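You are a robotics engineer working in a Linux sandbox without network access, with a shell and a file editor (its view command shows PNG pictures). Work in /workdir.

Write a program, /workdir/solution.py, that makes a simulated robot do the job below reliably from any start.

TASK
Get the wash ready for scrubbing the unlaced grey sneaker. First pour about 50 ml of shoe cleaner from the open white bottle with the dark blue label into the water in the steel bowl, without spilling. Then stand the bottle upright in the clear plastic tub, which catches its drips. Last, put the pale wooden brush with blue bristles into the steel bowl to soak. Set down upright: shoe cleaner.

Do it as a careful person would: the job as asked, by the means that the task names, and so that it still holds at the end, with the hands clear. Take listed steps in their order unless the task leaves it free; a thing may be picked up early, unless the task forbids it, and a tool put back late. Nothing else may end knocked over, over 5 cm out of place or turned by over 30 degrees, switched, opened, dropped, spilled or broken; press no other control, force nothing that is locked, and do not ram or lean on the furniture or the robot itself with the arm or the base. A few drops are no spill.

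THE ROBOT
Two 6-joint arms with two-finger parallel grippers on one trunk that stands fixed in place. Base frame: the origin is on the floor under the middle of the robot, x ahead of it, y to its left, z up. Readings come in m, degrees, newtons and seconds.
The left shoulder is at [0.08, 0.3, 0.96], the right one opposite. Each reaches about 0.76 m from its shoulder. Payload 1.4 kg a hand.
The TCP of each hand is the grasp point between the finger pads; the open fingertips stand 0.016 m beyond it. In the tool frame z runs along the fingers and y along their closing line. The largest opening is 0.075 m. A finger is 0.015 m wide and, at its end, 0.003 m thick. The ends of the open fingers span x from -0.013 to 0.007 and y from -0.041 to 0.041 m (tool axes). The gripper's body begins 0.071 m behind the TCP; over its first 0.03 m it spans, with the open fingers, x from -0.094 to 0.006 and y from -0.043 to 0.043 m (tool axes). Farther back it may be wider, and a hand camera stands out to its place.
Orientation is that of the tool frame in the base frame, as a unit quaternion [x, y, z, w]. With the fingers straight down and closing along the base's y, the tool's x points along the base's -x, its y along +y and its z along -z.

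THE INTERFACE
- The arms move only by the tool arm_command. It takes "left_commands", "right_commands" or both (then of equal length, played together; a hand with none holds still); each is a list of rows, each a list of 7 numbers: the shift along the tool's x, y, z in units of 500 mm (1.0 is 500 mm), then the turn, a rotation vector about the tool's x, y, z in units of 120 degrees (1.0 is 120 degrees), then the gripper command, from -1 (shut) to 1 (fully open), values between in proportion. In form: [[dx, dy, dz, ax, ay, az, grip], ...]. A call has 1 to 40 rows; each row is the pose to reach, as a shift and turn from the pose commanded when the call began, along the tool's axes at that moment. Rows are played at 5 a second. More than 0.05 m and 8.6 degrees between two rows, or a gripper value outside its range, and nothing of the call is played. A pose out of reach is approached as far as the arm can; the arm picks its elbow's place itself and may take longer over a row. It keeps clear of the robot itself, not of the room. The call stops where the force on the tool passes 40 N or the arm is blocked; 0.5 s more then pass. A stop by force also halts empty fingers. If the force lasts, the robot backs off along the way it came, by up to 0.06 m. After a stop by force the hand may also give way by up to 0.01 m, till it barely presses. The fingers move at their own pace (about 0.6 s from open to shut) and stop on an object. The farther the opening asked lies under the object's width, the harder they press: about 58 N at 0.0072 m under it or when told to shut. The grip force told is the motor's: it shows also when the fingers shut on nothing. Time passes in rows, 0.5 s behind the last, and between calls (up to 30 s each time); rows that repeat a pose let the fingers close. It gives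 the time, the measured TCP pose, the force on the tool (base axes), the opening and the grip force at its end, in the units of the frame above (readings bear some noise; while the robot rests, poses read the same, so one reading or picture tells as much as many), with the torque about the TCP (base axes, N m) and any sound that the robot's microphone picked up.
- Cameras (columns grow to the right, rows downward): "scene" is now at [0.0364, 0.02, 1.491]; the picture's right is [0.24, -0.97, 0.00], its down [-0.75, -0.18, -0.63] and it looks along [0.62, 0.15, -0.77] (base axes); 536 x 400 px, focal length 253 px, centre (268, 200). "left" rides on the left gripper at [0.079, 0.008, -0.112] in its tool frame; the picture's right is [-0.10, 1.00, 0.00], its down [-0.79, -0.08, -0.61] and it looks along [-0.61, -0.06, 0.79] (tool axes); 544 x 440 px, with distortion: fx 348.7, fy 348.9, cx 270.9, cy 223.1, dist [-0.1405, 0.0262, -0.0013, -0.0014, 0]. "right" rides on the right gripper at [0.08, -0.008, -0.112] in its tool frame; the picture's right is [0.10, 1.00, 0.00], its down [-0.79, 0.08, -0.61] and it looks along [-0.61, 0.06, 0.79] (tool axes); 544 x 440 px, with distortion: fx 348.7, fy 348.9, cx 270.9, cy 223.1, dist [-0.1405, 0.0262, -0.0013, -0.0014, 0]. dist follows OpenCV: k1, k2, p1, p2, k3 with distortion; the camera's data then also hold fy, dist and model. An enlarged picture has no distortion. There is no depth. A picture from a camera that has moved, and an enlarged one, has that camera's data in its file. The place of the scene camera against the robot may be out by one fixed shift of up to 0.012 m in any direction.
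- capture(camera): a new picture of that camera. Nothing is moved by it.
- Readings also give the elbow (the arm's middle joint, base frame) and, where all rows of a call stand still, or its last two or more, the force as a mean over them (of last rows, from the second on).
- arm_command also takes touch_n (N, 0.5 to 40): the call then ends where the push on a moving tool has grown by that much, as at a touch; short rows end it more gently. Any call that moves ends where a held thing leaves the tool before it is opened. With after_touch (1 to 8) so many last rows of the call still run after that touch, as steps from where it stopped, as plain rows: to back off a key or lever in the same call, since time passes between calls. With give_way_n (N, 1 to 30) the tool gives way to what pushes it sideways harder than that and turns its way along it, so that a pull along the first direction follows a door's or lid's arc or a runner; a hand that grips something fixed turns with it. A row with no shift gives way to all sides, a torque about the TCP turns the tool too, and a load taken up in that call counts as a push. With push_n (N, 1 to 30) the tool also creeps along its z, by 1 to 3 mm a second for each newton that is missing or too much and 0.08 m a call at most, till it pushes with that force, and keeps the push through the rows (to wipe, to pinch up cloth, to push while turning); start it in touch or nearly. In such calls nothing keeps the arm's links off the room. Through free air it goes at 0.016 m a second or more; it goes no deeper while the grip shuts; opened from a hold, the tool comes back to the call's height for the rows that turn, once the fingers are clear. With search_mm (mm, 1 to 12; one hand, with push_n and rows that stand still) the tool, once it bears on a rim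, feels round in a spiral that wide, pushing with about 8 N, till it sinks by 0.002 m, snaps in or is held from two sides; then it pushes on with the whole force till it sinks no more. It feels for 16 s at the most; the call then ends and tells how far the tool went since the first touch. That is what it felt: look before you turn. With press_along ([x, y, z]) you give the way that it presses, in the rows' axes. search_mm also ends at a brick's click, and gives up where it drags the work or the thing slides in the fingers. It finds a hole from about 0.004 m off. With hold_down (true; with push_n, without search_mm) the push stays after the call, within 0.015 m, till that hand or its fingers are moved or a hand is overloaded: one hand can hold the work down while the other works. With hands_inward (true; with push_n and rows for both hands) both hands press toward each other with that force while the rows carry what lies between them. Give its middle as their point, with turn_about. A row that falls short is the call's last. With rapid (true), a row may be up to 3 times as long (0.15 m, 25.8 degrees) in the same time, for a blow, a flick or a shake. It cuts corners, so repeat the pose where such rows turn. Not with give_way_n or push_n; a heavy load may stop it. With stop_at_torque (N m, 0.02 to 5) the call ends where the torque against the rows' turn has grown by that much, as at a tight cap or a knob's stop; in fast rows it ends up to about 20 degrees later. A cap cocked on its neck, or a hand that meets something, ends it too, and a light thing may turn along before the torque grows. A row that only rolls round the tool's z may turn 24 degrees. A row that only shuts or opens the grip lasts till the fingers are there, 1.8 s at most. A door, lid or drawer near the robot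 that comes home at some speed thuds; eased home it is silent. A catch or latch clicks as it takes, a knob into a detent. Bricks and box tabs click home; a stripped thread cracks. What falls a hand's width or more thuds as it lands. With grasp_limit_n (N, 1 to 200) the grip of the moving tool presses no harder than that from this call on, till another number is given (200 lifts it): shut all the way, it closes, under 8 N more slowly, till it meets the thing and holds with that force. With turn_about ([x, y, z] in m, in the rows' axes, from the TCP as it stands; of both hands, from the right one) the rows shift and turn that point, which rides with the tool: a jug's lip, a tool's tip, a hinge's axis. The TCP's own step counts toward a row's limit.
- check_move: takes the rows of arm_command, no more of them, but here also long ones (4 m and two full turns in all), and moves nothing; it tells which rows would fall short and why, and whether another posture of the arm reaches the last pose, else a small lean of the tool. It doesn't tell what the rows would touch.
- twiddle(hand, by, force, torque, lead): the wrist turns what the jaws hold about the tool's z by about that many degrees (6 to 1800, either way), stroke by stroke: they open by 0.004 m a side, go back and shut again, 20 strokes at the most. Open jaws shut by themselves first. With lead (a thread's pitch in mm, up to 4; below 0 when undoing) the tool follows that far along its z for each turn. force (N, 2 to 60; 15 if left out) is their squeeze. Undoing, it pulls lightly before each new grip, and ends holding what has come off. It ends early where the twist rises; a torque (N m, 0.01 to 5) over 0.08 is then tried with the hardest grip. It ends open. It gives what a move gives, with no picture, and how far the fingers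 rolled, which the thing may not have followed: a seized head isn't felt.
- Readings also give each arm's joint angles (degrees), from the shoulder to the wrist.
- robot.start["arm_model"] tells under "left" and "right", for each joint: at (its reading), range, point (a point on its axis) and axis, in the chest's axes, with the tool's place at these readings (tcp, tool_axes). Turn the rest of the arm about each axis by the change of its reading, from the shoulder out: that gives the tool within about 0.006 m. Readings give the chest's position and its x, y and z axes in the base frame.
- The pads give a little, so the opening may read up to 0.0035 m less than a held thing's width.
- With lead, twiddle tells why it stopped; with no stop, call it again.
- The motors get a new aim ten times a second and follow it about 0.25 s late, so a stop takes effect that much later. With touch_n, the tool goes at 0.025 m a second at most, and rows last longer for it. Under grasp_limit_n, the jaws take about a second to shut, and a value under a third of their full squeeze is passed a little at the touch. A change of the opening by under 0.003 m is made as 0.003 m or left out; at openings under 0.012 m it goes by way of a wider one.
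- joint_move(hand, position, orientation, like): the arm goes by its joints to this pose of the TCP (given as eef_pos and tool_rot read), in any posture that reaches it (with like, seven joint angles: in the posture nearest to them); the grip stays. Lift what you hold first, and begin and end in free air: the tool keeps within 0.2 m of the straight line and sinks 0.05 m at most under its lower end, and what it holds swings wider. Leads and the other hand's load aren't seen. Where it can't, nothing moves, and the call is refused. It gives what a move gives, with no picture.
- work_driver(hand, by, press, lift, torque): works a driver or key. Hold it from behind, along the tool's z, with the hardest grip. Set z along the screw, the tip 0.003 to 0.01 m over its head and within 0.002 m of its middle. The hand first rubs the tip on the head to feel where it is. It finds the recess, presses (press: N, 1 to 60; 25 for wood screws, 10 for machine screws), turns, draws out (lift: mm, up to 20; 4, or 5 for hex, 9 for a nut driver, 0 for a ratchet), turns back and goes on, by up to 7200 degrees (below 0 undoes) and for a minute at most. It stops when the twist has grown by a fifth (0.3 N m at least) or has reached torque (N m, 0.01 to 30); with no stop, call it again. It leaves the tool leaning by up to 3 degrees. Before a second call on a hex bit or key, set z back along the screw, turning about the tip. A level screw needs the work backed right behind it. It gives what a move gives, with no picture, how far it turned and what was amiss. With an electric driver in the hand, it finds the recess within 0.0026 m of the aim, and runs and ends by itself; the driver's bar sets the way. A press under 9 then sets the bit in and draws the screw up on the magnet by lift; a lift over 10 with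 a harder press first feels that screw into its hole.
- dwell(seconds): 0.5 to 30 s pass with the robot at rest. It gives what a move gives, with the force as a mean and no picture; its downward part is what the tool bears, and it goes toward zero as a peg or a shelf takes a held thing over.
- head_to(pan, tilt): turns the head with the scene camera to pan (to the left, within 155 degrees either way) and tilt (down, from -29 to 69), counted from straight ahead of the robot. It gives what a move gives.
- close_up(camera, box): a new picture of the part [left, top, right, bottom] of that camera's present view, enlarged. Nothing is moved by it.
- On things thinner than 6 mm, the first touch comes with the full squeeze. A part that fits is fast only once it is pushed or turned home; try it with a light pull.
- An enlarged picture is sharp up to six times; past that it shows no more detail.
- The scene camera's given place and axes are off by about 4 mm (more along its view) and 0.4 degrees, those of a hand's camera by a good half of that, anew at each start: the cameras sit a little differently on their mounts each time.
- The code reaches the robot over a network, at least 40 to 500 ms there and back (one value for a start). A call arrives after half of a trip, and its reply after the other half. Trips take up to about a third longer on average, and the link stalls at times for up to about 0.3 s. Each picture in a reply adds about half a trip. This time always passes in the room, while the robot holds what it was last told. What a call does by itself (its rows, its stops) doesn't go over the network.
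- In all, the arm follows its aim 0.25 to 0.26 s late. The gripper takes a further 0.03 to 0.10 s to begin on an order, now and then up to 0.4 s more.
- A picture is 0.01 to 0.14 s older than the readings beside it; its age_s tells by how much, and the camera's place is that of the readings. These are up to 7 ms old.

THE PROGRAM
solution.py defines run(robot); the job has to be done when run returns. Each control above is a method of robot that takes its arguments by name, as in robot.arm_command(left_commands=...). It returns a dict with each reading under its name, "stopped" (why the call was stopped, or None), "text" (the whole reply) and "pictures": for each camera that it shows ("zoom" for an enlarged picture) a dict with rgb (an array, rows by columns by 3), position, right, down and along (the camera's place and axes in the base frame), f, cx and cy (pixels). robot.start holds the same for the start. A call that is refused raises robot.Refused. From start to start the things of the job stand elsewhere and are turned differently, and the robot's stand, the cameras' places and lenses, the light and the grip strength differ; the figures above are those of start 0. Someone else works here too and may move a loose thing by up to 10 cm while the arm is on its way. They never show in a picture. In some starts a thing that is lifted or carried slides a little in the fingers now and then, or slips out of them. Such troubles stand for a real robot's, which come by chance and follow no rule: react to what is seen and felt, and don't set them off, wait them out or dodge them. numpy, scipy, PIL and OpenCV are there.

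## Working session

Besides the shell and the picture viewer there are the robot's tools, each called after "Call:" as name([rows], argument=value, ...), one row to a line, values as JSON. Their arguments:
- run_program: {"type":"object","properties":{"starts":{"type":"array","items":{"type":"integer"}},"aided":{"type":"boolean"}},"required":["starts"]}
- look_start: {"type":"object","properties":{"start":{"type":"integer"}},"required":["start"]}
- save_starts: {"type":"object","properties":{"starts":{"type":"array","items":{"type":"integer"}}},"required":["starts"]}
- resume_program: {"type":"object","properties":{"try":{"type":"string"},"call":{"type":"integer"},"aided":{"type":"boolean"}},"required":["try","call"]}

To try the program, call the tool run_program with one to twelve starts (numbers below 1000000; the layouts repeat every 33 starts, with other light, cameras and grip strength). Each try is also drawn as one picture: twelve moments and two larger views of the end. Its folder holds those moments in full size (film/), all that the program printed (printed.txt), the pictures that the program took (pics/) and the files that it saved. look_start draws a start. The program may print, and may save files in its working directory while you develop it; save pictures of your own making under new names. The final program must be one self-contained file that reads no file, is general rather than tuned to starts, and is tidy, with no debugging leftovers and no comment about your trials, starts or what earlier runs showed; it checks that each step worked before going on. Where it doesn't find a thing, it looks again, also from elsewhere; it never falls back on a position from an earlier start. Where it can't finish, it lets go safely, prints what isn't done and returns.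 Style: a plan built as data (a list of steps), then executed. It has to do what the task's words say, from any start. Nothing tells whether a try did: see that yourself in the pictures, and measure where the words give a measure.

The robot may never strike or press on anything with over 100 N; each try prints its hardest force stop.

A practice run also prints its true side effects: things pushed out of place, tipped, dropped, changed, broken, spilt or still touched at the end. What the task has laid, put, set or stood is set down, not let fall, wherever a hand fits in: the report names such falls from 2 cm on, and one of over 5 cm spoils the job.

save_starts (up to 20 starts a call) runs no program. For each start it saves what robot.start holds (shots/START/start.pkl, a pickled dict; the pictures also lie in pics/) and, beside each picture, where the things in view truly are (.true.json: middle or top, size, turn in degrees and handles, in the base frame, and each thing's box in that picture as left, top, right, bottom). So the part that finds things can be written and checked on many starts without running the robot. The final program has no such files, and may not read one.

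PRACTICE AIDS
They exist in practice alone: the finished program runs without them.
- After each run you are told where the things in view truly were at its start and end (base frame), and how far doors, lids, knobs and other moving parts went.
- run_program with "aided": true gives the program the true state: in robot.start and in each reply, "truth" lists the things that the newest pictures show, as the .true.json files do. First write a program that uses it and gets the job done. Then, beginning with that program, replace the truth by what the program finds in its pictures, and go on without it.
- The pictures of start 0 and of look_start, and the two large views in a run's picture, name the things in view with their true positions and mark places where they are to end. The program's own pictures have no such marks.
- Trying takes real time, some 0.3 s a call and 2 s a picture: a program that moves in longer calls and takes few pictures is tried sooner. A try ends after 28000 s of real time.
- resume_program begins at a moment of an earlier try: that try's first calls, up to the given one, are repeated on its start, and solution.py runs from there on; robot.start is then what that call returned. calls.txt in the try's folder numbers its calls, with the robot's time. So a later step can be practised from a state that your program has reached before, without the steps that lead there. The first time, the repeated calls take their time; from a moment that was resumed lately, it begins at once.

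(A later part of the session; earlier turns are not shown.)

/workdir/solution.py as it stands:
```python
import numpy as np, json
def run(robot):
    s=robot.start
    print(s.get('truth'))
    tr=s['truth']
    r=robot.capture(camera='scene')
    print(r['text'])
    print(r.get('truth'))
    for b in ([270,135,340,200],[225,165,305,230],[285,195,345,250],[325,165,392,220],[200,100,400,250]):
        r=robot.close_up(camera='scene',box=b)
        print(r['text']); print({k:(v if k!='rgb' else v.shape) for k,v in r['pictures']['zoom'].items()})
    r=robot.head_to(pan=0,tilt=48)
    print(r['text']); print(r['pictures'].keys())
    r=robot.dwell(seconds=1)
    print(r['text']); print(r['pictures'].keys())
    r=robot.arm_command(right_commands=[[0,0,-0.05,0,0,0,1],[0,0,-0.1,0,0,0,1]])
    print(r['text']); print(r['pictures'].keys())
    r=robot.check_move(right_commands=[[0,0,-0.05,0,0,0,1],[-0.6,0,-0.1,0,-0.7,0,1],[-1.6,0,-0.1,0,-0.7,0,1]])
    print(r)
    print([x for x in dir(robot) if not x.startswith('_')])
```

```bash
cd /workdir; ls -R runs/003_start0; cat runs/003_start0/calls.txt; head -c 5000 runs/003_start0/printed.txt
```

```text
runs/003_start0:
calls.txt
film
film.png
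pics
printed.txt
solution.py

runs/003_start0/film:
00_0s.png
01_0s.png
02_0s.png
03_0s.png
04_0s.png
05_0s.png
06_6s.png
07_6s.png
08_6s.png
09_6s.png
10_6s.png
11_6s.png

runs/003_start0/pics:
000_left.json
000_left.png
000_right.json
000_right.png
000_scene.json
000_scene.png
001_scene.json
001_scene.png
002_zoom.json
002_zoom.png
003_zoom.json
003_zoom.png
004_zoom.json
004_zoom.png
005_zoom.json
005_zoom.png
006_zoom.json
006_zoom.png
1 0.1 s capture
2 0.4 s close_up
3 0.7 s close_up
4 1.1 s close_up
5 1.4 s close_up
6 1.7 s close_up
7 3.1 s head_to
8 4.8 s dwell
9 5.9 s arm_command
10 6.1 s check_move
[{'name': 'shoe cleaner bottle', 'centre': [0.728, 0.037, 0.844], 'size': [0.062, 0.062, 0.188], 'yaw': -22.0, 'tilt': 0, 'foot_top_z': [0.75, 0.938]}, {'name': 'steel bowl', 'centre': [0.573, 0.153, 0.793], 'size': [0.184, 0.181, 0.087], 'yaw': 46.0, 'tilt': 0, 'foot_top_z': [0.75, 0.837]}, {'name': 'plastic tub', 'centre': [0.709, -0.17, 0.77], 'size': [0.141, 0.111, 0.041], 'yaw': 20.0, 'tilt': 0, 'foot_top_z': [0.75, 0.791]}, {'name': 'wooden block brush', 'centre': [0.549, -0.031, 0.772], 'size': [0.098, 0.041, 0.044], 'yaw': 154.0, 'tilt': 0, 'foot_top_z': [0.75, 0.794]}, {'name': 'shoelace', 'centre': [0.501, 0.479, 0.752], 'corners': [[0.593, 0.549, 0.752], [0.39, 0.463, 0.752], [0.403, 0.375, 0.752], [0.59, 0.467, 0.752]], 'top_z': 0.756}, {'name': 'unlaced sneaker', 'centre': [0.684, 0.35, 0.814], 'size': [0.267, 0.107, 0.128], 'yaw': 157.0, 'tilt': 0, 'foot_top_z': [0.75, 0.878]}]
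taken
[{'name': 'shoe cleaner bottle', 'centre': [0.728, 0.037, 0.844], 'size': [0.062, 0.062, 0.188], 'yaw': -22.0, 'tilt': 0, 'foot_top_z': [0.75, 0.938]}, {'name': 'steel bowl', 'centre': [0.573, 0.153, 0.793], 'size': [0.184, 0.181, 0.087], 'yaw': 46.0, 'tilt': 0, 'foot_top_z': [0.75, 0.837]}, {'name': 'plastic tub', 'centre': [0.709, -0.17, 0.77], 'size': [0.141, 0.111, 0.041], 'yaw': 20.0, 'tilt': 0, 'foot_top_z': [0.75, 0.791]}, {'name': 'wooden block brush', 'centre': [0.549, -0.031, 0.772], 'size': [0.098, 0.041, 0.044], 'yaw': 154.0, 'tilt': 0, 'foot_top_z': [0.75, 0.794]}, {'name': 'shoelace', 'centre': [0.501, 0.479, 0.752], 'corners': [[0.593, 0.549, 0.752], [0.39, 0.463, 0.752], [0.403, 0.375, 0.752], [0.59, 0.467, 0.752]], 'top_z': 0.756}, {'name': 'unlaced sneaker', 'centre': [0.684, 0.35, 0.814], 'size': [0.267, 0.107, 0.128], 'yaw': 157.0, 'tilt': 0, 'foot_top_z': [0.75, 0.878]}]
6.15 times; it has an f, cx and cy of its own
{'position': array([0.0364, 0.02  , 1.491 ]), 'right': array([ 0.2362, -0.9717,  0.    ]), 'down': array([-0.7513, -0.1826, -0.6342]), 'along': array([ 0.6163,  0.1498, -0.7731]), 'f': 1557.9, 'cx': 40.3, 'cy': 400.0, 'age_s': 0.093, 'rgb': (400, 536, 3)}
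6.15 times; it has an f, cx and cy of its own
{'position': array([0.0364, 0.02  , 1.491 ]), 'right': array([ 0.2362, -0.9717,  0.    ]), 'down': array([-0.7513, -0.1826, -0.6342]), 'along': array([ 0.6163,  0.1498, -0.7731]), 'f': 1557.9, 'cx': 286.5, 'cy': 215.4, 'age_s': 0.117, 'rgb': (400, 536, 3)}
7.27 times; it has an f, cx and cy of its own
{'position': array([0.0364, 0.02  , 1.491 ]), 'right': array([ 0.2362, -0.9717,  0.    ]), 'down': array([-0.7513, -0.1826, -0.6342]), 'along': array([ 0.6163,  0.1498, -0.7731]), 'f': 1841.1, 'cx': -73.8, 'cy': 36.4, 'age_s': 0.111, 'rgb': (400, 536, 3)}
7.27 times; it has an f, cx and cy of its own
{'position': array([0.0364, 0.02  , 1.491 ]), 'right': array([ 0.2362, -0.9717,  0.    ]), 'down': array([-0.7513, -0.1826, -0.6342]), 'along': array([ 0.6163,  0.1498, -0.7731]), 'f': 1841.1, 'cx': -390.2, 'cy': 254.5, 'age_s': 0.125, 'rgb': (400, 536, 3)}
2.67 times; it has an f, cx and cy of its own
{'position': array([0.0364, 0.02  , 1.491 ]), 'right': array([ 0.2362, -0.9717,  0.    ]), 'down': array([-0.7513, -0.1826, -0.6342]), 'along': array([ 0.6163,  0.1498, -0.7731]), 'f': 675.1, 'cx': 182.7, 'cy': 266.7, 'age_s': 0.105, 'rgb': (400, 536, 3)}
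time: 3.1
left_eef_pos: [0.3972, 0.299, 0.8864]
left_tool_rot: [0.003, 1.0, -0.003, 0.001]
left_force: [1.1, -0.2, -0.5]
left_wrist_torque: [0.01, -0.02, -0.01]
left_width: 0.0749
left_gripper_force: 0.0
left_joint angles: [0.0, 26.6, 0.0, 93.1, 60.2, 89.7, -0.2]
left_elbow: [0.1981, 0.3001, 1.1959]
right_eef_pos: [0.3947, -0.3008, 0.8849]
right_tool_rot: [-0.003, 1.0, -0.004, -0.005]
right_force: [0.2, 0.2, 0.1]
right_wrist_torque: [0.02, -0.02, 0.01]
right_width: 0.0749
right_gripper_force: 0.1
right_joint angles: [0.1, 26.8, 0.0, 93.2, 60.5, 90.4, -0.3]
right_elbow: [0.1991, -0.2999, 1.1959]
chest position: [0.0, -0.0002, 0.96]
chest axes: [[1.0, 0.0, 0.0], [0.0, 1.0, 0.0], [0.0, 0.0, 1.0]]
head pan, tilt: [0.0, 48.0]
dict_keys([])
time: 4.8
left_eef_pos: [0.3972, 0.299, 0.8864]
left_tool_rot: [0.003, 1.0, -0.003, 0.001]
left_force: [-0.4, -1.3, 0.3]
left_mean force: [0.09, 0.04, 0.18]
left_wrist_torque: [-0.01, -0.01, -0.01]
left_width: 0.0749
left_gripper_force: 0.2
left_joint angles: [0.0, 26.6, 0.0, 93.1, 60.2, 89.7, -0.2]
left_elbow: [0.1981, 0.3001, 1.1959]
right_eef_pos: [0.3947, -0.3008, 0.8849]
right_tool_rot: [-0.003, 1.0, -0.004, -0.005]
right_force: [0.5, 0.4, 0.1]
right_mean force: [-0.16, 0.07, 0.05]
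right_wrist_torque: [-0.03, -0.02, -0.03]
right_width: 0.0749
right_gripper_force: 0.0
right_joint angles: [0.1, 26.8, 0.0, 93.2, 60.5, 90.4, -0.3]
right_elbow: [0.1991, -0.2999, 1.1959]
chest position: [0.0, -0.0002, 0.96]
chest axes: [[1.0, 0.0, 0.0], [0.0, 1.0, 0.0], [0.0, 0.0, 1.0]]
head pan, tilt: [0.0, 48.0]
dict_keys([])
time: 5.9
left_eef_pos: [0.3972, 0.299, 0.8864]
left_tool_rot: [0.003, 1.0, -0.003, 0.001]
left_force: [
```

View /workdir/runs/003_start0/film.png

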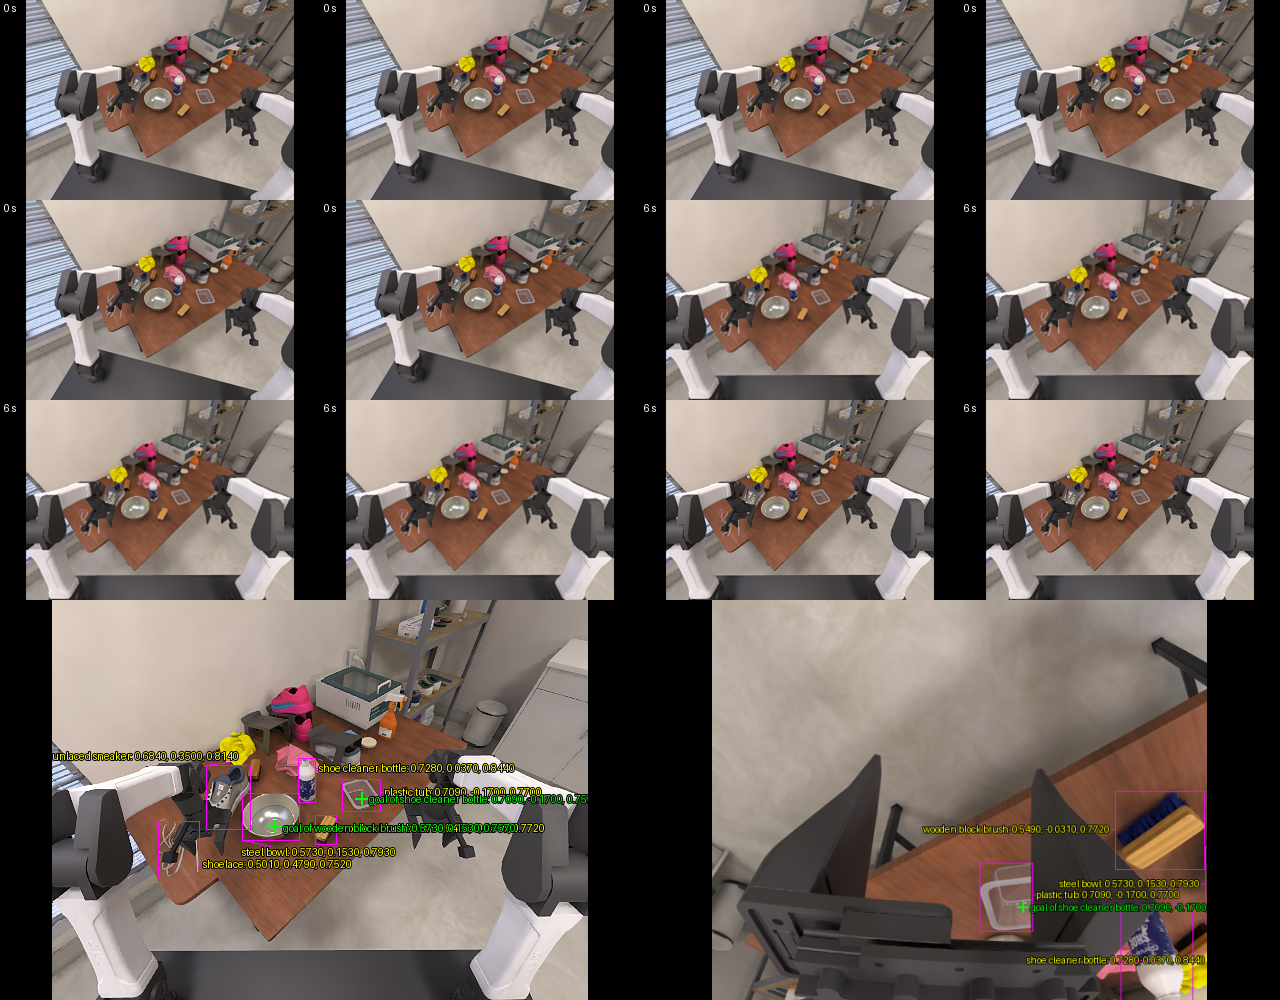

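```bash
cd /workdir; cat > mont.py <<'EOF'
import sys
from PIL import Image, ImageDraw
def mont(files,out,cols=3,scale=1.0):
    ims=[Image.open(f).convert('RGB') for f in files]
    w=int(max(i.width for i in ims)*scale);h=int(max(i.height for i in ims)*scale)
    rows=(len(ims)+cols-1)//cols
    W=Image.new('RGB',(w*cols,h*rows))
    for j,(im,f) in enumerate(zip(ims,files)):
        im=im.resize((int(im.width*scale),int(im.height*scale)),Image.LANCZOS)
        ImageDraw.Draw(im).text((3,3),'/'.join(f.split('/')[-3:]).replace('pics/',''),fill=(0,255,0))
        W.paste(im,((j%cols)*w,(j//cols)*h))
    W.save(out)
if __name__=='__main__':
    mont(sys.argv[4:],sys.argv[1],int(sys.argv[2]),float(sys.argv[3]))
EOF
python3 mont.py pics/a.png 3 1 runs/003_start0/pics/00[2-6]_zoom.png
```

```text
(no output)
```

View /workdir/pics/a.png

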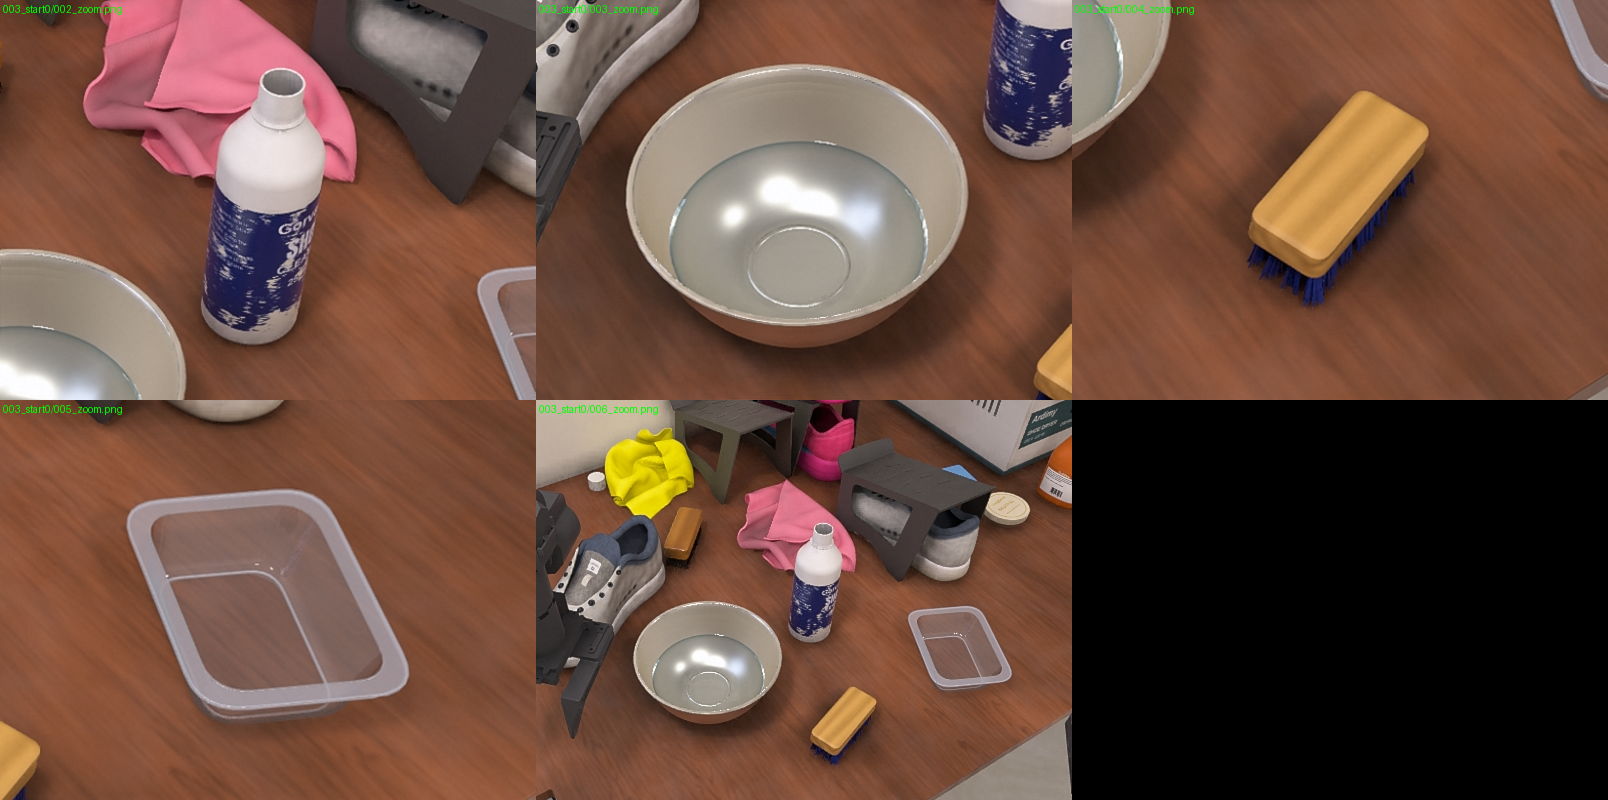

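```bash
cd /workdir; cat > kin.py <<'EOF'
import numpy as np, pickle, json
from scipy.spatial.transform import Rotation as Rot
def rot(ax,a):
    x,y,z=ax; c,s=np.cos(a),np.sin(a); C=1-c
    return np.array([[c+x*x*C,x*y*C-z*s,x*z*C+y*s],[y*x*C+z*s,c+y*y*C,y*z*C-x*s],[z*x*C-y*s,z*y*C+x*s,c+z*z*C]])
J=[0,1,3,4,5,6]
class Kin:
    def __init__(s,start,hand):
        m=start['arm_model'][hand]; c=np.array(start['chest position'])
        s.q0=np.radians(np.array(m['at'])[J]); s.lim=np.radians(np.array(m['range'])[J])
        s.pt=np.array(m['point'])[J]+c; s.ax=np.array(m['axis'])[J]; s.ax/=np.linalg.norm(s.ax,axis=1)[:,None]
        s.p0=np.array(m['tcp'])+c; s.R0=Rot.from_matrix(np.array(m['tool_axes']).T).as_matrix()
    def fk(s,q):
        R=np.eye(3);t=np.zeros(3);P=[];A=[]
        for i in range(6):
            P.append(R@s.pt[i]+t);A.append(R@s.ax[i])
            Ri=rot(s.ax[i],q[i]-s.q0[i]); t=t+R@(s.pt[i]-Ri@s.pt[i]); R=R@Ri
        return R@s.p0+t,R@s.R0,np.array(P),np.array(A)
    def ik(s,p,R,q=None,n=60):
        q=s.q0.copy() if q is None else q.copy()
        for _ in range(n):
            pp,RR,P,A=s.fk(q)
            e=np.r_[p-pp,0.3*Rot.from_matrix(R@RR.T).as_rotvec()]
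            if np.abs(e).max()<1e-4: return q,0
            Jm=np.vstack([np.cross(A,pp-P).T,0.3*A.T])
            dq=Jm.T@np.linalg.solve(Jm@Jm.T+1e-5*np.eye(6),e)
            dq*=min(1,0.4/np.abs(dq).max())
            q=np.clip(q+dq,s.lim[:,0],s.lim[:,1])
        return q,np.linalg.norm(e)
def tool(az,pitch):
    az,pitch=np.radians([az,pitch])
    z=np.array([np.cos(az)*np.cos(pitch),np.sin(az)*np.cos(pitch),-np.sin(pitch)]); y=np.array([-np.sin(az),np.cos(az),0])
    return np.c_[np.cross(y,z),y,z]
def layout(i):
    t=json.load(open(f'/workdir/shots/{i}/pics/000_scene.true.json'))
    d={x['name']:x for x in t['things']}
    return {k:d[n] for k,n in dict(bottle='shoe cleaner bottle',bowl='steel bowl',tub='plastic tub',brush='wooden block brush',shoe='unlaced sneaker').items()}
def start(i): return pickle.load(open(f'/workdir/shots/{i}/start.pkl','rb'))
EOF
python3 - <<'EOF'
from kin import *
np.set_printoptions(precision=4,suppress=True)
s=start(0)
for h in ('left','right'):
    k=Kin(s,h)
    p,R,P,A=k.fk(np.radians([0,0,90,0,90,0]))
    print(h,p,R,P,A,sep='\n')
k=Kin(s,'right')
for z in (0.84,0.87,0.925):
  for pitch in (0,10,15,20,25,30,35,40,50,60,75,90):
    best=None;q=None
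    for r in np.arange(0.3,0.85,0.002):
        q,e=k.ik(np.array([0.06+r,-0.3,z]),tool(0,pitch),q)
        if e<1e-3: best=(round(r,3),np.degrees(q).round())
    print(z,pitch,best)
for i in range(33):
    L=layout(i)
    d=lambda n,y: np.hypot(L[n]['centre'][0]-0.06,L[n]['centre'][1]-y)
    print(i,'R: bottle %.3f bowl %.3f tub %.3f brush %.3f | L: bottle %.3f bowl %.3f tub %.3f brush %.3f'%tuple(d(n,y) for y in(-.3,.3) for n in('bottle','bowl','tub','brush')))
EOF
```

```text
left
[0.5653 0.2997 1.2401]
[[ 0.0002  0.      1.    ]
 [ 0.0001  1.     -0.    ]
 [-1.      0.0001  0.0002]]
[[0.06   0.2998 0.9191]
 [0.08   0.2998 0.96  ]
 [0.08   0.2998 1.224 ]
 [0.3249 0.2997 1.284 ]
 [0.399  0.2998 1.3235]
 [0.4342 0.2997 1.2841]]
[[ 0.      0.     -1.    ]
 [ 0.0001  1.      0.    ]
 [ 0.0001  1.      0.    ]
 [ 0.0001  1.      0.    ]
 [-0.0002  0.      1.    ]
 [-1.      0.     -0.0002]]
right
[ 0.5653 -0.3002  1.24  ]
[[-0.0001  0.      1.    ]
 [ 0.      1.     -0.    ]
 [-1.      0.     -0.0001]]
[[ 0.06   -0.3002  0.9191]
 [ 0.08   -0.3001  0.96  ]
 [ 0.08   -0.3002  1.224 ]
 [ 0.325  -0.3002  1.284 ]
 [ 0.399  -0.3002  1.3235]
 [ 0.4343 -0.3002  1.284 ]]
[[ 0.      0.      1.    ]
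 [ 0.0001  1.      0.    ]
 [ 0.0001  1.      0.    ]
 [ 0.0001  1.     -0.    ]
 [-0.0001 -0.     -1.    ]
 [ 1.     -0.     -0.0001]]
0.84 0 (np.float64(0.77), array([  0.,  95.,  21., -26.,  90.,  -0.]))
0.84 10 (np.float64(0.764), array([ 0., 93., 16., -9., 90.,  0.]))
0.84 15 (np.float64(0.756), array([ 0., 89., 20., -4., 90.,  0.]))
0.84 20 (np.float64(0.748), array([ 0., 92.,  9.,  9., 90.,  0.]))
0.84 25 (np.float64(0.736), array([ 0., 90.,  9., 16., 90.,  0.]))
0.84 30 (np.float64(0.72), array([ 0., 82., 21., 17., 90.,  0.]))
0.84 35 (np.float64(0.706), array([ 0., 86., 10., 29., 90.,  0.]))
0.84 40 (np.float64(0.688), array([ 0., 83., 13., 34., 90.,  0.]))
0.84 50 (np.float64(0.648), array([ 0., 77., 20., 43., 90.,  0.]))
0.84 60 (np.float64(0.606), array([ 0., 75., 19., 56., 90.,  0.]))
0.84 75 (np.float64(0.54), array([ 0., 73., 21., 71., 90.,  0.]))
0.84 90 (np.float64(0.476), array([ 0., 72., 24., 85., 90.,  0.]))
0.87 0 (np.float64(0.774), array([  0.,  92.,  19., -22.,  90.,  -0.]))
0.87 10 (np.float64(0.766), array([ 0., 92., 10., -2., 90.,  0.]))
0.87 15 (np.float64(0.756), array([ 0., 85., 20., -1., 90.,  0.]))
0.87 20 (np.float64(0.746), array([ 0., 86., 15.,  9., 90.,  0.]))
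0.87 25 (np.float64(0.732), array([ 0., 81., 21., 13., 90.,  0.]))
0.87 30 (np.float64(0.718), array([ 0., 82., 14., 24., 90.,  0.]))
0.87 35 (np.float64(0.702), array([ 0., 83.,  9., 33., 90.,  0.]))
0.87 40 (np.float64(0.682), array([ 0., 76., 20., 34., 90.,  0.]))
0.87 50 (np.float64(0.642), array([ 0., 74., 18., 48., 90.,  0.]))
0.87 60 (np.float64(0.598), array([ 0., 71., 21., 58., 90.,  0.]))
0.87 75 (np.float64(0.532), array([ 0., 70., 20., 76., 90.,  0.]))
0.87 90 (np.float64(0.466), array([ 0., 66., 28., 86., 90.,  0.]))
0.925 0 (np.float64(0.776), array([  0.,  86.,  19., -16.,  90.,  -0.]))
0.925 10 (np.float64(0.762), array([ 0., 81., 21., -2., 90.,  0.]))
0.925 15 (np.float64(0.752), array([ 0., 80., 18.,  7., 90.,  0.]))
0.925 20 (np.float64(0.74), array([ 0., 81., 12., 17., 90.,  0.]))
0.925 25 (np.float64(0.724), array([ 0., 76., 19., 21., 90.,  0.]))
0.925 30 (np.float64(0.708), array([ 0., 77., 12., 31., 90.,  0.]))
0.925 35 (np.float64(0.688), array([ 0., 71., 20., 33., 90.,  0.]))
0.925 40 (np.float64(0.668), array([ 0., 69., 20., 40., 90.,  0.]))
0.925 50 (np.float64(0.626), array([ 0., 70., 14., 56., 90.,  0.]))
0.925 60 (np.float64(0.58), array([ 0., 67., 16., 67., 90.,  0.]))
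0.925 75 (np.float64(0.512), array([ 0., 65., 15., 84., 90.,  0.]))
0.925 90 (np.float64(0.436), array([ 0., 54., 39., 87., 90.,  0.]))
0 R: bottle 0.748 bowl 0.684 tub 0.662 brush 0.558 | L: bottle 0.718 bowl 0.534 tub 0.801 brush 0.590
1 R: bottle 0.842 bowl 0.708 tub 0.673 brush 0.565 | L: bottle 0.759 bowl 0.526 tub 0.820 brush 0.525
2 R: bottle 0.714 bowl 0.676 tub 0.604 brush 0.485 | L: bottle 0.644 bowl 0.466 tub 0.789 brush 0.517
3 R: bottle 0.698 bowl 0.630 tub 0.560 brush 0.411 | L: bottle 0.715 bowl 0.440 tub 0.794 brush 0.443
4 R: bottle 0.786 bowl 0.668 tub 0.643 brush 0.461 | L: bottle 0.749 bowl 0.532 tub 0.780 brush 0.514
5 R: bottle 0.732 bowl 0.674 tub 0.567 brush 0.451 | L: bottle 0.661 bowl 0.467 tub 0.706 brush 0.474
6 R: bottle 0.749 bowl 0.709 tub 0.661 brush 0.547 | L: bottle 0.686 bowl 0.486 tub 0.824 brush 0.634
7 R: bottle 0.756 bowl 0.637 tub 0.602 brush 0.464 | L: bottle 0.826 bowl 0.546 tub 0.765 brush 0.506
8 R: bottle 0.734 bowl 0.669 tub 0.605 brush 0.508 | L: bottle 0.749 bowl 0.475 tub 0.725 brush 0.439
9 R: bottle 0.754 bowl 0.671 tub 0.606 brush 0.564 | L: bottle 0.639 bowl 0.397 tub 0.726 brush 0.556
10 R: bottle 0.688 bowl 0.664 tub 0.648 brush 0.486 | L: bottle 0.641 bowl 0.461 tub 0.732 brush 0.481
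11 R: bottle 0.707 bowl 0.619 tub 0.636 brush 0.466 | L: bottle 0.706 bowl 0.432 tub 0.793 brush 0.531
12 R: bottle 0.769 bowl 0.623 tub 0.675 brush 0.440 | L: bottle 0.850 bowl 0.500 tub 0.848 brush 0.605
13 R: bottle 0.828 bowl 0.667 tub 0.690 brush 0.473 | L: bottle 0.684 bowl 0.423 tub 0.684 brush 0.605
14 R: bottle 0.811 bowl 0.695 tub 0.652 brush 0.489 | L: bottle 0.711 bowl 0.484 tub 0.713 brush 0.490
15 R: bottle 0.772 bowl 0.677 tub 0.674 brush 0.508 | L: bottle 0.685 bowl 0.487 tub 0.721 brush 0.540
16 R: bottle 0.711 bowl 0.610 tub 0.487 brush 0.412 | L: bottle 0.624 bowl 0.441 tub 0.648 brush 0.417
17 R: bottle 0.748 bowl 0.666 tub 0.604 brush 0.450 | L: bottle 0.643 bowl 0.450 tub 0.815 brush 0.495
18 R: bottle 0.712 bowl 0.660 tub 0.655 brush 0.623 | L: bottle 0.617 bowl 0.464 tub 0.768 brush 0.591
19 R: bottle 0.702 bowl 0.660 tub 0.582 brush 0.492 | L: bottle 0.667 bowl 0.507 tub 0.772 brush 0.492
20 R: bottle 0.679 bowl 0.605 tub 0.651 brush 0.524 | L: bottle 0.690 bowl 0.475 tub 0.844 brush 0.628
21 R: bottle 0.688 bowl 0.636 tub 0.561 brush 0.403 | L: bottle 0.707 bowl 0.396 tub 0.702 brush 0.438
22 R: bottle 0.666 bowl 0.611 tub 0.698 brush 0.428 | L: bottle 0.620 bowl 0.458 tub 0.749 brush 0.555
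23 R: bottle 0.709 bowl 0.678 tub 0.554 brush 0.459 | L: bottle 0.714 bowl 0.419 tub 0.664 brush 0.459
24 R: bottle 0.779 bowl 0.673 tub 0.592 brush 0.443 | L: bottle 0.659 bowl 0.442 tub 0.644 brush 0.468
25 R: bottle 0.763 bowl 0.667 tub 0.570 brush 0.491 | L: bottle 0.739 bowl 0.477 tub 0.711 brush 0.518
26 R: bottle 0.770 bowl 0.727 tub 0.710 brush 0.593 | L: bottle 0.740 bowl 0.526 tub 0.886 brush 0.603
27 R: bottle 0.746 bowl 0.678 tub 0.588 brush 0.607 | L: bottle 0.769 bowl 0.433 tub 0.725 brush 0.588
28 R: bottle 0.777 bowl 0.632 tub 0.680 brush 0.457 | L: bottle 0.726 bowl 0.514 tub 0.766 brush 0.504
29 R: bottle 0.762 bowl 0.668 tub 0.585 brush 0.479 | L: bottle 0.645 bowl 0.454 tub 0.756 brush 0.447
30 R: bottle 0.749 bowl 0.619 tub 0.647 brush 0.544 | L: bottle 0.799 bowl 0.474 tub 0.897 brush 0.646
31 R: bottle 0.782 bowl 0.664 tub 0.691 brush 0.551 | L: bottle 0.764 bowl 0.553 tub 0.861 brush 0.686
32 R: bottle 0.683 bowl 0.673 tub 0.685 brush 0.472 | L: bottle 0.599 bowl 0.437 tub 0.844 brush 0.582
```

```bash
cd /workdir; mkdir -p dev; cat > dev/base.py <<'EOF'
import numpy as np, json, pickle, time
from scipy.spatial.transform import Rotation as Rot
np.set_printoptions(precision=4,suppress=True,linewidth=200)
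def tool(az,pitch):
    az,pitch=np.radians([az,pitch])
    z=np.array([np.cos(az)*np.cos(pitch),np.sin(az)*np.cos(pitch),-np.sin(pitch)]); y=np.array([-np.sin(az),np.cos(az),0])
    return np.c_[np.cross(y,z),y,z]
LOG=[]
class Dev:
    def __init__(s,robot):
        s.r=robot; s.last=robot.start; s.grip={'left':1,'right':1}; s.n=0
        s.cmd={h:s.pose(h) for h in('left','right')}
    def call(s,name,**k):
        r=getattr(s.r,name)(**k); s.n+=1
        if 'time' in r: s.last=r
        if 'truth' in r: s.truth={t['name']:t for t in r['truth']}
        LOG.append((s.n,name,{a:b for a,b in k.items() if 'commands' not in a},{a:b for a,b in r.items() if a not in('pictures',)},{h:s.cmd[h] for h in s.cmd}))
        return r
    def pose(s,h): return np.array(s.last[h+'_eef_pos']),Rot.from_quat(s.last[h+'_tool_rot']).as_matrix()
    def path(s,h,poses,grip=None,**k):
        if grip is not None: s.grip[h]=grip
        for i in range(0,len(poses),40):
            p0,R0=s.cmd[h]
            rows=[list(R0.T@(p-p0)/0.5)+list(np.degrees(Rot.from_matrix(R0.T@R).as_rotvec())/120)+[s.grip[h]] for p,R in poses[i:i+40]]
            s.cmd[h]=poses[i:i+40][-1]
            r=s.call('arm_command',**{h+'_commands':[[float(v) for v in x] for x in rows]},**k)
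            if r['stopped']: print('STOP',r['stopped']); s.cmd[h]=s.pose(h); break
        return r
    def move(s,h,p,R,step=0.025,turn=5,**k):
        p0,R0=s.cmd[h]; p=np.array(p,float); w=Rot.from_matrix(R@R0.T).as_rotvec()
        n=int(max(np.linalg.norm(p-p0)/step,np.degrees(np.linalg.norm(w))/turn)*1.57)+1
        u=(1-np.cos(np.pi*np.arange(1,n+1)/n))/2
        return s.path(h,[(p0+(p-p0)*a,Rot.from_rotvec(w*a).as_matrix()@R0) for a in u],**k)
    def settle(s,h,p,R,n=2):
        for _ in range(n):
            pm,Rm=s.pose(h); pc,Rc=s.cmd[h]
            s.move(h,pc+p-pm,R@Rm.T@Rc)
    def show(s,h,tag=''):
        pm,Rm=s.pose(h); pc,Rc=s.cmd[h]
        print(s.n,tag,'t',s.last['time'],'p',pm,'lag mm',((pm-pc)*1e3).round(1),'deg',np.degrees(Rot.from_matrix(Rm@Rc.T).as_rotvec()).round(1),'F',s.last[h+'_force'],'w',s.last[h+'_width'],'q',s.last[h+'_joint angles'])
    def zoom(s,p,size,cam='scene',pic=None):
        c=pic or s.scene; d=np.array(p)-c['position']; z=d@c['along']; u=c['cx']+c['f']*(d@c['right'])/z; v=c['cy']+c['f']*(d@c['down'])/z
        hh=c['f']*size/z/2; w=hh*1.34
        return s.call('close_up',camera=cam,box=[float(u-w),float(v-hh),float(u+w),float(v+hh)])['pictures']['zoom']
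    def save(s): pickle.dump(LOG,open('log.pkl','wb'))
EOF
cat > dev/e1.py <<'EOF'
def run(robot):
    d=Dev(robot)
    try:
        d.call('head_to',pan=3,tilt=48)
        d.scene=d.call('capture',camera='scene')['pictures']['scene']
        B=np.array(d.truth['shoe cleaner bottle']['centre']); W=np.array(d.truth['steel bowl']['centre'])
        d.move('left',[0.33,0.42,0.95],tool(20,90)); d.show('left')
        az=np.degrees(np.arctan2(B[1]+0.3,B[0]-0.06)); a=np.array([np.cos(np.radians(az)),np.sin(np.radians(az)),0])
        R=tool(az,22); G=np.array([B[0],B[1],0.855])
        d.move('right',[0.42,-0.3,0.98],tool(0,80)); d.show('right')
        d.move('right',G-0.15*a+[0,0,0.1],R); d.show('right')
        for back in (0.12,0.08,0.05,0.02,0.0):
            P=G-back*a+[0,0,0.3*back]
            d.move('right',d.cmd['right'][0]+P-d.pose('right')[0],d.cmd['right'][1]); d.show('right'); d.settle('right',P,R); d.show('right','settled')
            d.call('capture',camera='right')
            if back in(0.12,0.0): d.zoom(P-0.07*a,0.25)
            print(d.truth['shoe cleaner bottle'])
        d.path('right',[d.cmd['right']]*4,grip=-1); d.show('right','grip')
        d.call('capture',camera='right'); d.zoom(G,0.25);print(d.truth['shoe cleaner bottle'])
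        d.move('right',d.cmd['right'][0]+[0,0,0.1],d.cmd['right'][1]); d.show('right','lift')
        d.call('capture',camera='right'); d.zoom(G+[0,0,0.1],0.25);print(d.truth['shoe cleaner bottle'])
    finally: d.save()
EOF
cat dev/base.py dev/e1.py > solution.py
```

```text
(no output)
```

Call:
run_program(starts=[20], aided=true)

```text
start 20: the program ran to its end; ended at 41 s after 33 calls; force stops 0; side effects: cleaner is still touched; picture: runs/004_start20/film.png
truly, at the start (base frame, m): shoe cleaner bottle middle [0.675, -0.013, 0.844], turned 22.0 degrees; steel bowl middle [0.498, 0.117, 0.793], turned -145.0 degrees; plastic tub middle [0.708, -0.241, 0.77], turned -131.0 degrees; wooden block brush middle [0.544, -0.1, 0.772], turned 2.0 degrees; shoelace middle [0.501, 0.408, 0.752]; unlaced sneaker middle [0.684, 0.279, 0.814], turned 157.0 degrees
truly, at the end (base frame, m): shoe cleaner bottle middle [0.681, -0.022, 0.891], turned -5.0 degrees; steel bowl middle [0.498, 0.117, 0.793], turned -145.0 degrees; plastic tub middle [0.708, -0.241, 0.77], turned -131.0 degrees; wooden block brush middle [0.544, -0.1, 0.772], turned 2.0 degrees; shoelace middle [0.501, 0.408, 0.752]; microfibre cloth middle [0.931, 0.016, 0.762], its own corners [[0.921, -0.07, 0.757], [0.896, 0.069, 0.768], [0.997, 0.115, 0.752], [0.852, 0.062, 0.768]], 44% lying open; horsehair brush middle [0.861, 0.197, 0.771], turned 1.0 degrees; unlaced sneaker middle [0.684, 0.279, 0.814], turned 157.0 degrees; shoe stacker middle [0.98, -0.144, 0.824], turned -47.0 degrees; laced sneaker middle [0.973, -0.149, 0.805], turned 51.0 degrees
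  t 18.9 p [ 0.6018 -0.0472  0.8823] lag mm [ 0.3 -2.1  5.8] deg [ 0.9 -0.6 -0.3] F [-7.8, -4.4, 1.9] w 0.0749 q [25.0, 39.8, 0.0, 101.1, -29.5, 90.0, 0.1]
13 settled t 21.1 p [ 0.6021 -0.0468  0.878 ] lag mm [ 0.2 -2.   4.4] deg [ 0.3 -0.6 -0.2] F [-3.1, -3.4, 0.1] w 0.0749 q [25.1, 40.4, 0.0, 100.2, -28.2, 90.1, -0.2]
{'name': 'shoe cleaner bottle', 'centre': [0.675, -0.013, 0.844], 'size': [0.062, 0.062, 0.188], 'yaw': 22.0, 'tilt': 0, 'foot_top_z': [0.75, 0.938]}
15  t 23.1 p [ 0.6307 -0.0342  0.8723] lag mm [ 1.2 -2.1  6.7] deg [ 0.3 -0.8 -0.2] F [-8.8, -4.0, 2.3] w 0.0749 q [25.0, 46.7, 0.0, 90.1, -24.6, 90.1, -0.3]
17 settled t 25.4 p [ 0.6307 -0.0334  0.8708] lag mm [ 3.3 -1.4  9.3] deg [ 0.2 -0.6 -0.3] F [1.2, 0.3, 3.4] w 0.0749 q [25.1, 47.0, 0.0, 90.1, -24.9, 90.1, 0.0]
{'name': 'shoe cleaner bottle', 'centre': [0.675, -0.013, 0.844], 'size': [0.062, 0.062, 0.188], 'yaw': 22.0, 'tilt': 0, 'foot_top_z': [0.75, 0.938]}
19  t 27.2 p [ 0.6541 -0.0208  0.8584] lag mm [ 0.5 -0.7  6.7] deg [ 0.2 -0.6 -0.1] F [-9.5, -4.7, 1.8] w 0.0749 q [25.2, 53.6, 0.0, 80.5, -22.1, 90.0, 0.0]
21 settled t 29.6 p [ 0.6569 -0.021   0.8597] lag mm [0.1 0.3 3.8] deg [ 0.  -0.   0.1] F [-1.0, -0.5, 0.8] w 0.0749 q [25.0, 54.0, 0.0, 79.2, -20.9, 89.9, 0.0]
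{'name': 'shoe cleaner bottle', 'centre': [0.683, -0.012, 0.844], 'size': [0.062, 0.062, 0.188], 'yaw': 9.0, 'tilt': 0, 'foot_top_z': [0.75, 0.938]}
23  t 31.4 p [ 0.6744 -0.0125  0.8596] lag mm [-0.5  0.8  8.4] deg [ 0.6 -0.8  0.2] F [-6.7, -3.3, 0.7] w 0.0749 q [25.0, 58.1, 0.0, 71.9, -18.7, 89.8, 0.0]
25 settled t 33.7 p [ 0.6768 -0.0126  0.8564] lag mm [ 2.2  3.2 11.4] deg [ 0.6 -1.   0.4] F [1.7, 0.4, 1.6] w 0.0749 q [25.0, 59.0, 0.0, 70.3, -17.4, 89.9, 0.0]
{'name': 'shoe cleaner bottle', 'centre': [0.69, -0.011, 0.844], 'size': [0.062, 0.062, 0.188], 'yaw': -4.0, 'tilt': 0, 'foot_top_z': [0.75, 0.938]}
28 grip t 36.7 p [ 0.6765 -0.0122  0.8562] lag mm [ 1.9  3.6 11.2] deg [ 0.8 -0.8  0.4] F [-3.5, -0.7, 1.8] w 0.0616 q [25.0, 59.0, 0.0, 70.4, -17.4, 89.8, 0.3]
{'name': 'shoe cleaner bottle', 'centre': [0.692, -0.015, 0.845], 'size': [0.062, 0.062, 0.188], 'yaw': -4.0, 'tilt': 2, 'foot_top_z': [0.749, 0.94]}
31 lift t 40.2 p [ 0.666  -0.0184  0.9057] lag mm [ -8.6  -2.6 -39.3] deg [-1.8  4.5  0.1] F [1.5, 0.7, -4.8] w 0.0616 q [25.0, 53.3, 0.0, 64.4, 0.3, 90.2, 0.2]
{'name': 'shoe cleaner bottle', 'centre': [0.681, -0.022, 0.891], 'size': [0.062, 0.062, 0.188], 'yaw': -5.0, 'tilt': 7, 'foot_top_z': [0.792, 0.989]}
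```

```bash
cd /workdir; ls runs/004_start20 runs/004_start20/pics | tr '\n' ' '; head -12 runs/004_start20/printed.txt | cut -c1-220; python3 mont.py pics/a.png 3 1 $(ls runs/004_start20/pics/*.png | grep -v 000_)
```

```text
runs/004_start20: calls.txt film film.png log.pkl pics printed.txt solution.py  runs/004_start20/pics: 000_left.json 000_left.png 000_right.json 000_right.png 000_scene.json 000_scene.png 002_scene.json 002_scene.png 011_right.json 011_right.png 012_zoom.json 012_zoom.png 017_right.json 017_right.png 022_right.json 022_right.png 026_right.json 026_right.png 031_right.json 031_right.png 032_zoom.json 032_zoom.png 035_right.json 035_right.png 036_zoom.json 036_zoom.png 038_right.json 038_right.png 039_zoom.json 039_zoom.png 3  t 4.9 p [0.3289 0.4192 0.9459] lag mm [-1.1 -0.8 -4.1] deg [-0.   0.8 -0.1] F [-0.4, -0.6, -3.0] w 0.0749 q [-23.2, 15.6, 0.0, 94.8, 70.5, 90.2, -3.3]
4  t 7.3 p [ 0.4197 -0.3004  0.9754] lag mm [-0.3 -0.4 -4.6] deg [-0.   0.9  0.1] F [7.2, 0.9, 2.4] w 0.0749 q [0.0, 20.6, 0.0, 80.3, 69.9, 90.0, -0.1]
5  t 12.1 p [ 0.54   -0.0785  0.9606] lag mm [ 0.9 -2.1  5.6] deg [ 0.4 -0.3 -0.4] F [0.0, -0.7, 1.8] w 0.0749 q [24.7, 17.8, 0.0, 114.9, -21.2, 90.0, 0.3]
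6  t 14.0 p [ 0.5645 -0.0647  0.887 ] lag mm [-0.8 -3.   1.6] deg [ 0.3  0.1 -0.3] F [-4.0, -2.4, 2.7] w 0.0749 q [25.0, 32.1, 0.0, 112.8, -32.8, 90.1, 0.4]
8 settled t 16.2 p [ 0.5672 -0.0631  0.8915] lag mm [ 1.1 -1.7  2.5] deg [ 0.6 -0.1 -0.3] F [-2.6, -1.7, -0.5] w 0.0749 q [25.1, 32.0, 0.0, 111.7, -31.9, 90.1, 0.1]
{'name': 'shoe cleaner bottle', 'centre': [0.675, -0.013, 0.844], 'size': [0.062, 0.062, 0.188], 'yaw': 22.0, 'tilt': 0, 'foot_top_z': [0.75, 0.938]}
11  t 18.9 p [ 0.6018 -0.0472  0.8823] lag mm [ 0.3 -2.1  5.8] deg [ 0.9 -0.6 -0.3] F [-7.8, -4.4, 1.9] w 0.0749 q [25.0, 39.8, 0.0, 101.1, -29.5, 90.0, 0.1]
13 settled t 21.1 p [ 0.6021 -0.0468  0.878 ] lag mm [ 0.2 -2.   4.4] deg [ 0.3 -0.6 -0.2] F [-3.1, -3.4, 0.1] w 0.0749 q [25.1, 40.4, 0.0, 100.2, -28.2, 90.1, -0.2]
{'name': 'shoe cleaner bottle', 'centre': [0.675, -0.013, 0.844], 'size': [0.062, 0.062, 0.188], 'yaw': 22.0, 'tilt': 0, 'foot_top_z': [0.75, 0.938]}
15  t 23.1 p [ 0.6307 -0.0342  0.8723] lag mm [ 1.2 -2.1  6.7] deg [ 0.3 -0.8 -0.2] F [-8.8, -4.0, 2.3] w 0.0749 q [25.0, 46.7, 0.0, 90.1, -24.6, 90.1, -0.3]
17 settled t 25.4 p [ 0.6307 -0.0334  0.8708] lag mm [ 3.3 -1.4  9.3] deg [ 0.2 -0.6 -0.3] F [1.2, 0.3, 3.4] w 0.0749 q [25.1, 47.0, 0.0, 90.1, -24.9, 90.1, 0.0]
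{'name': 'shoe cleaner bottle', 'centre': [0.675, -0.013, 0.844], 'size': [0.062, 0.062, 0.188], 'yaw': 22.0, 'tilt': 0, 'foot_top_z': [0.75, 0.938]}
```

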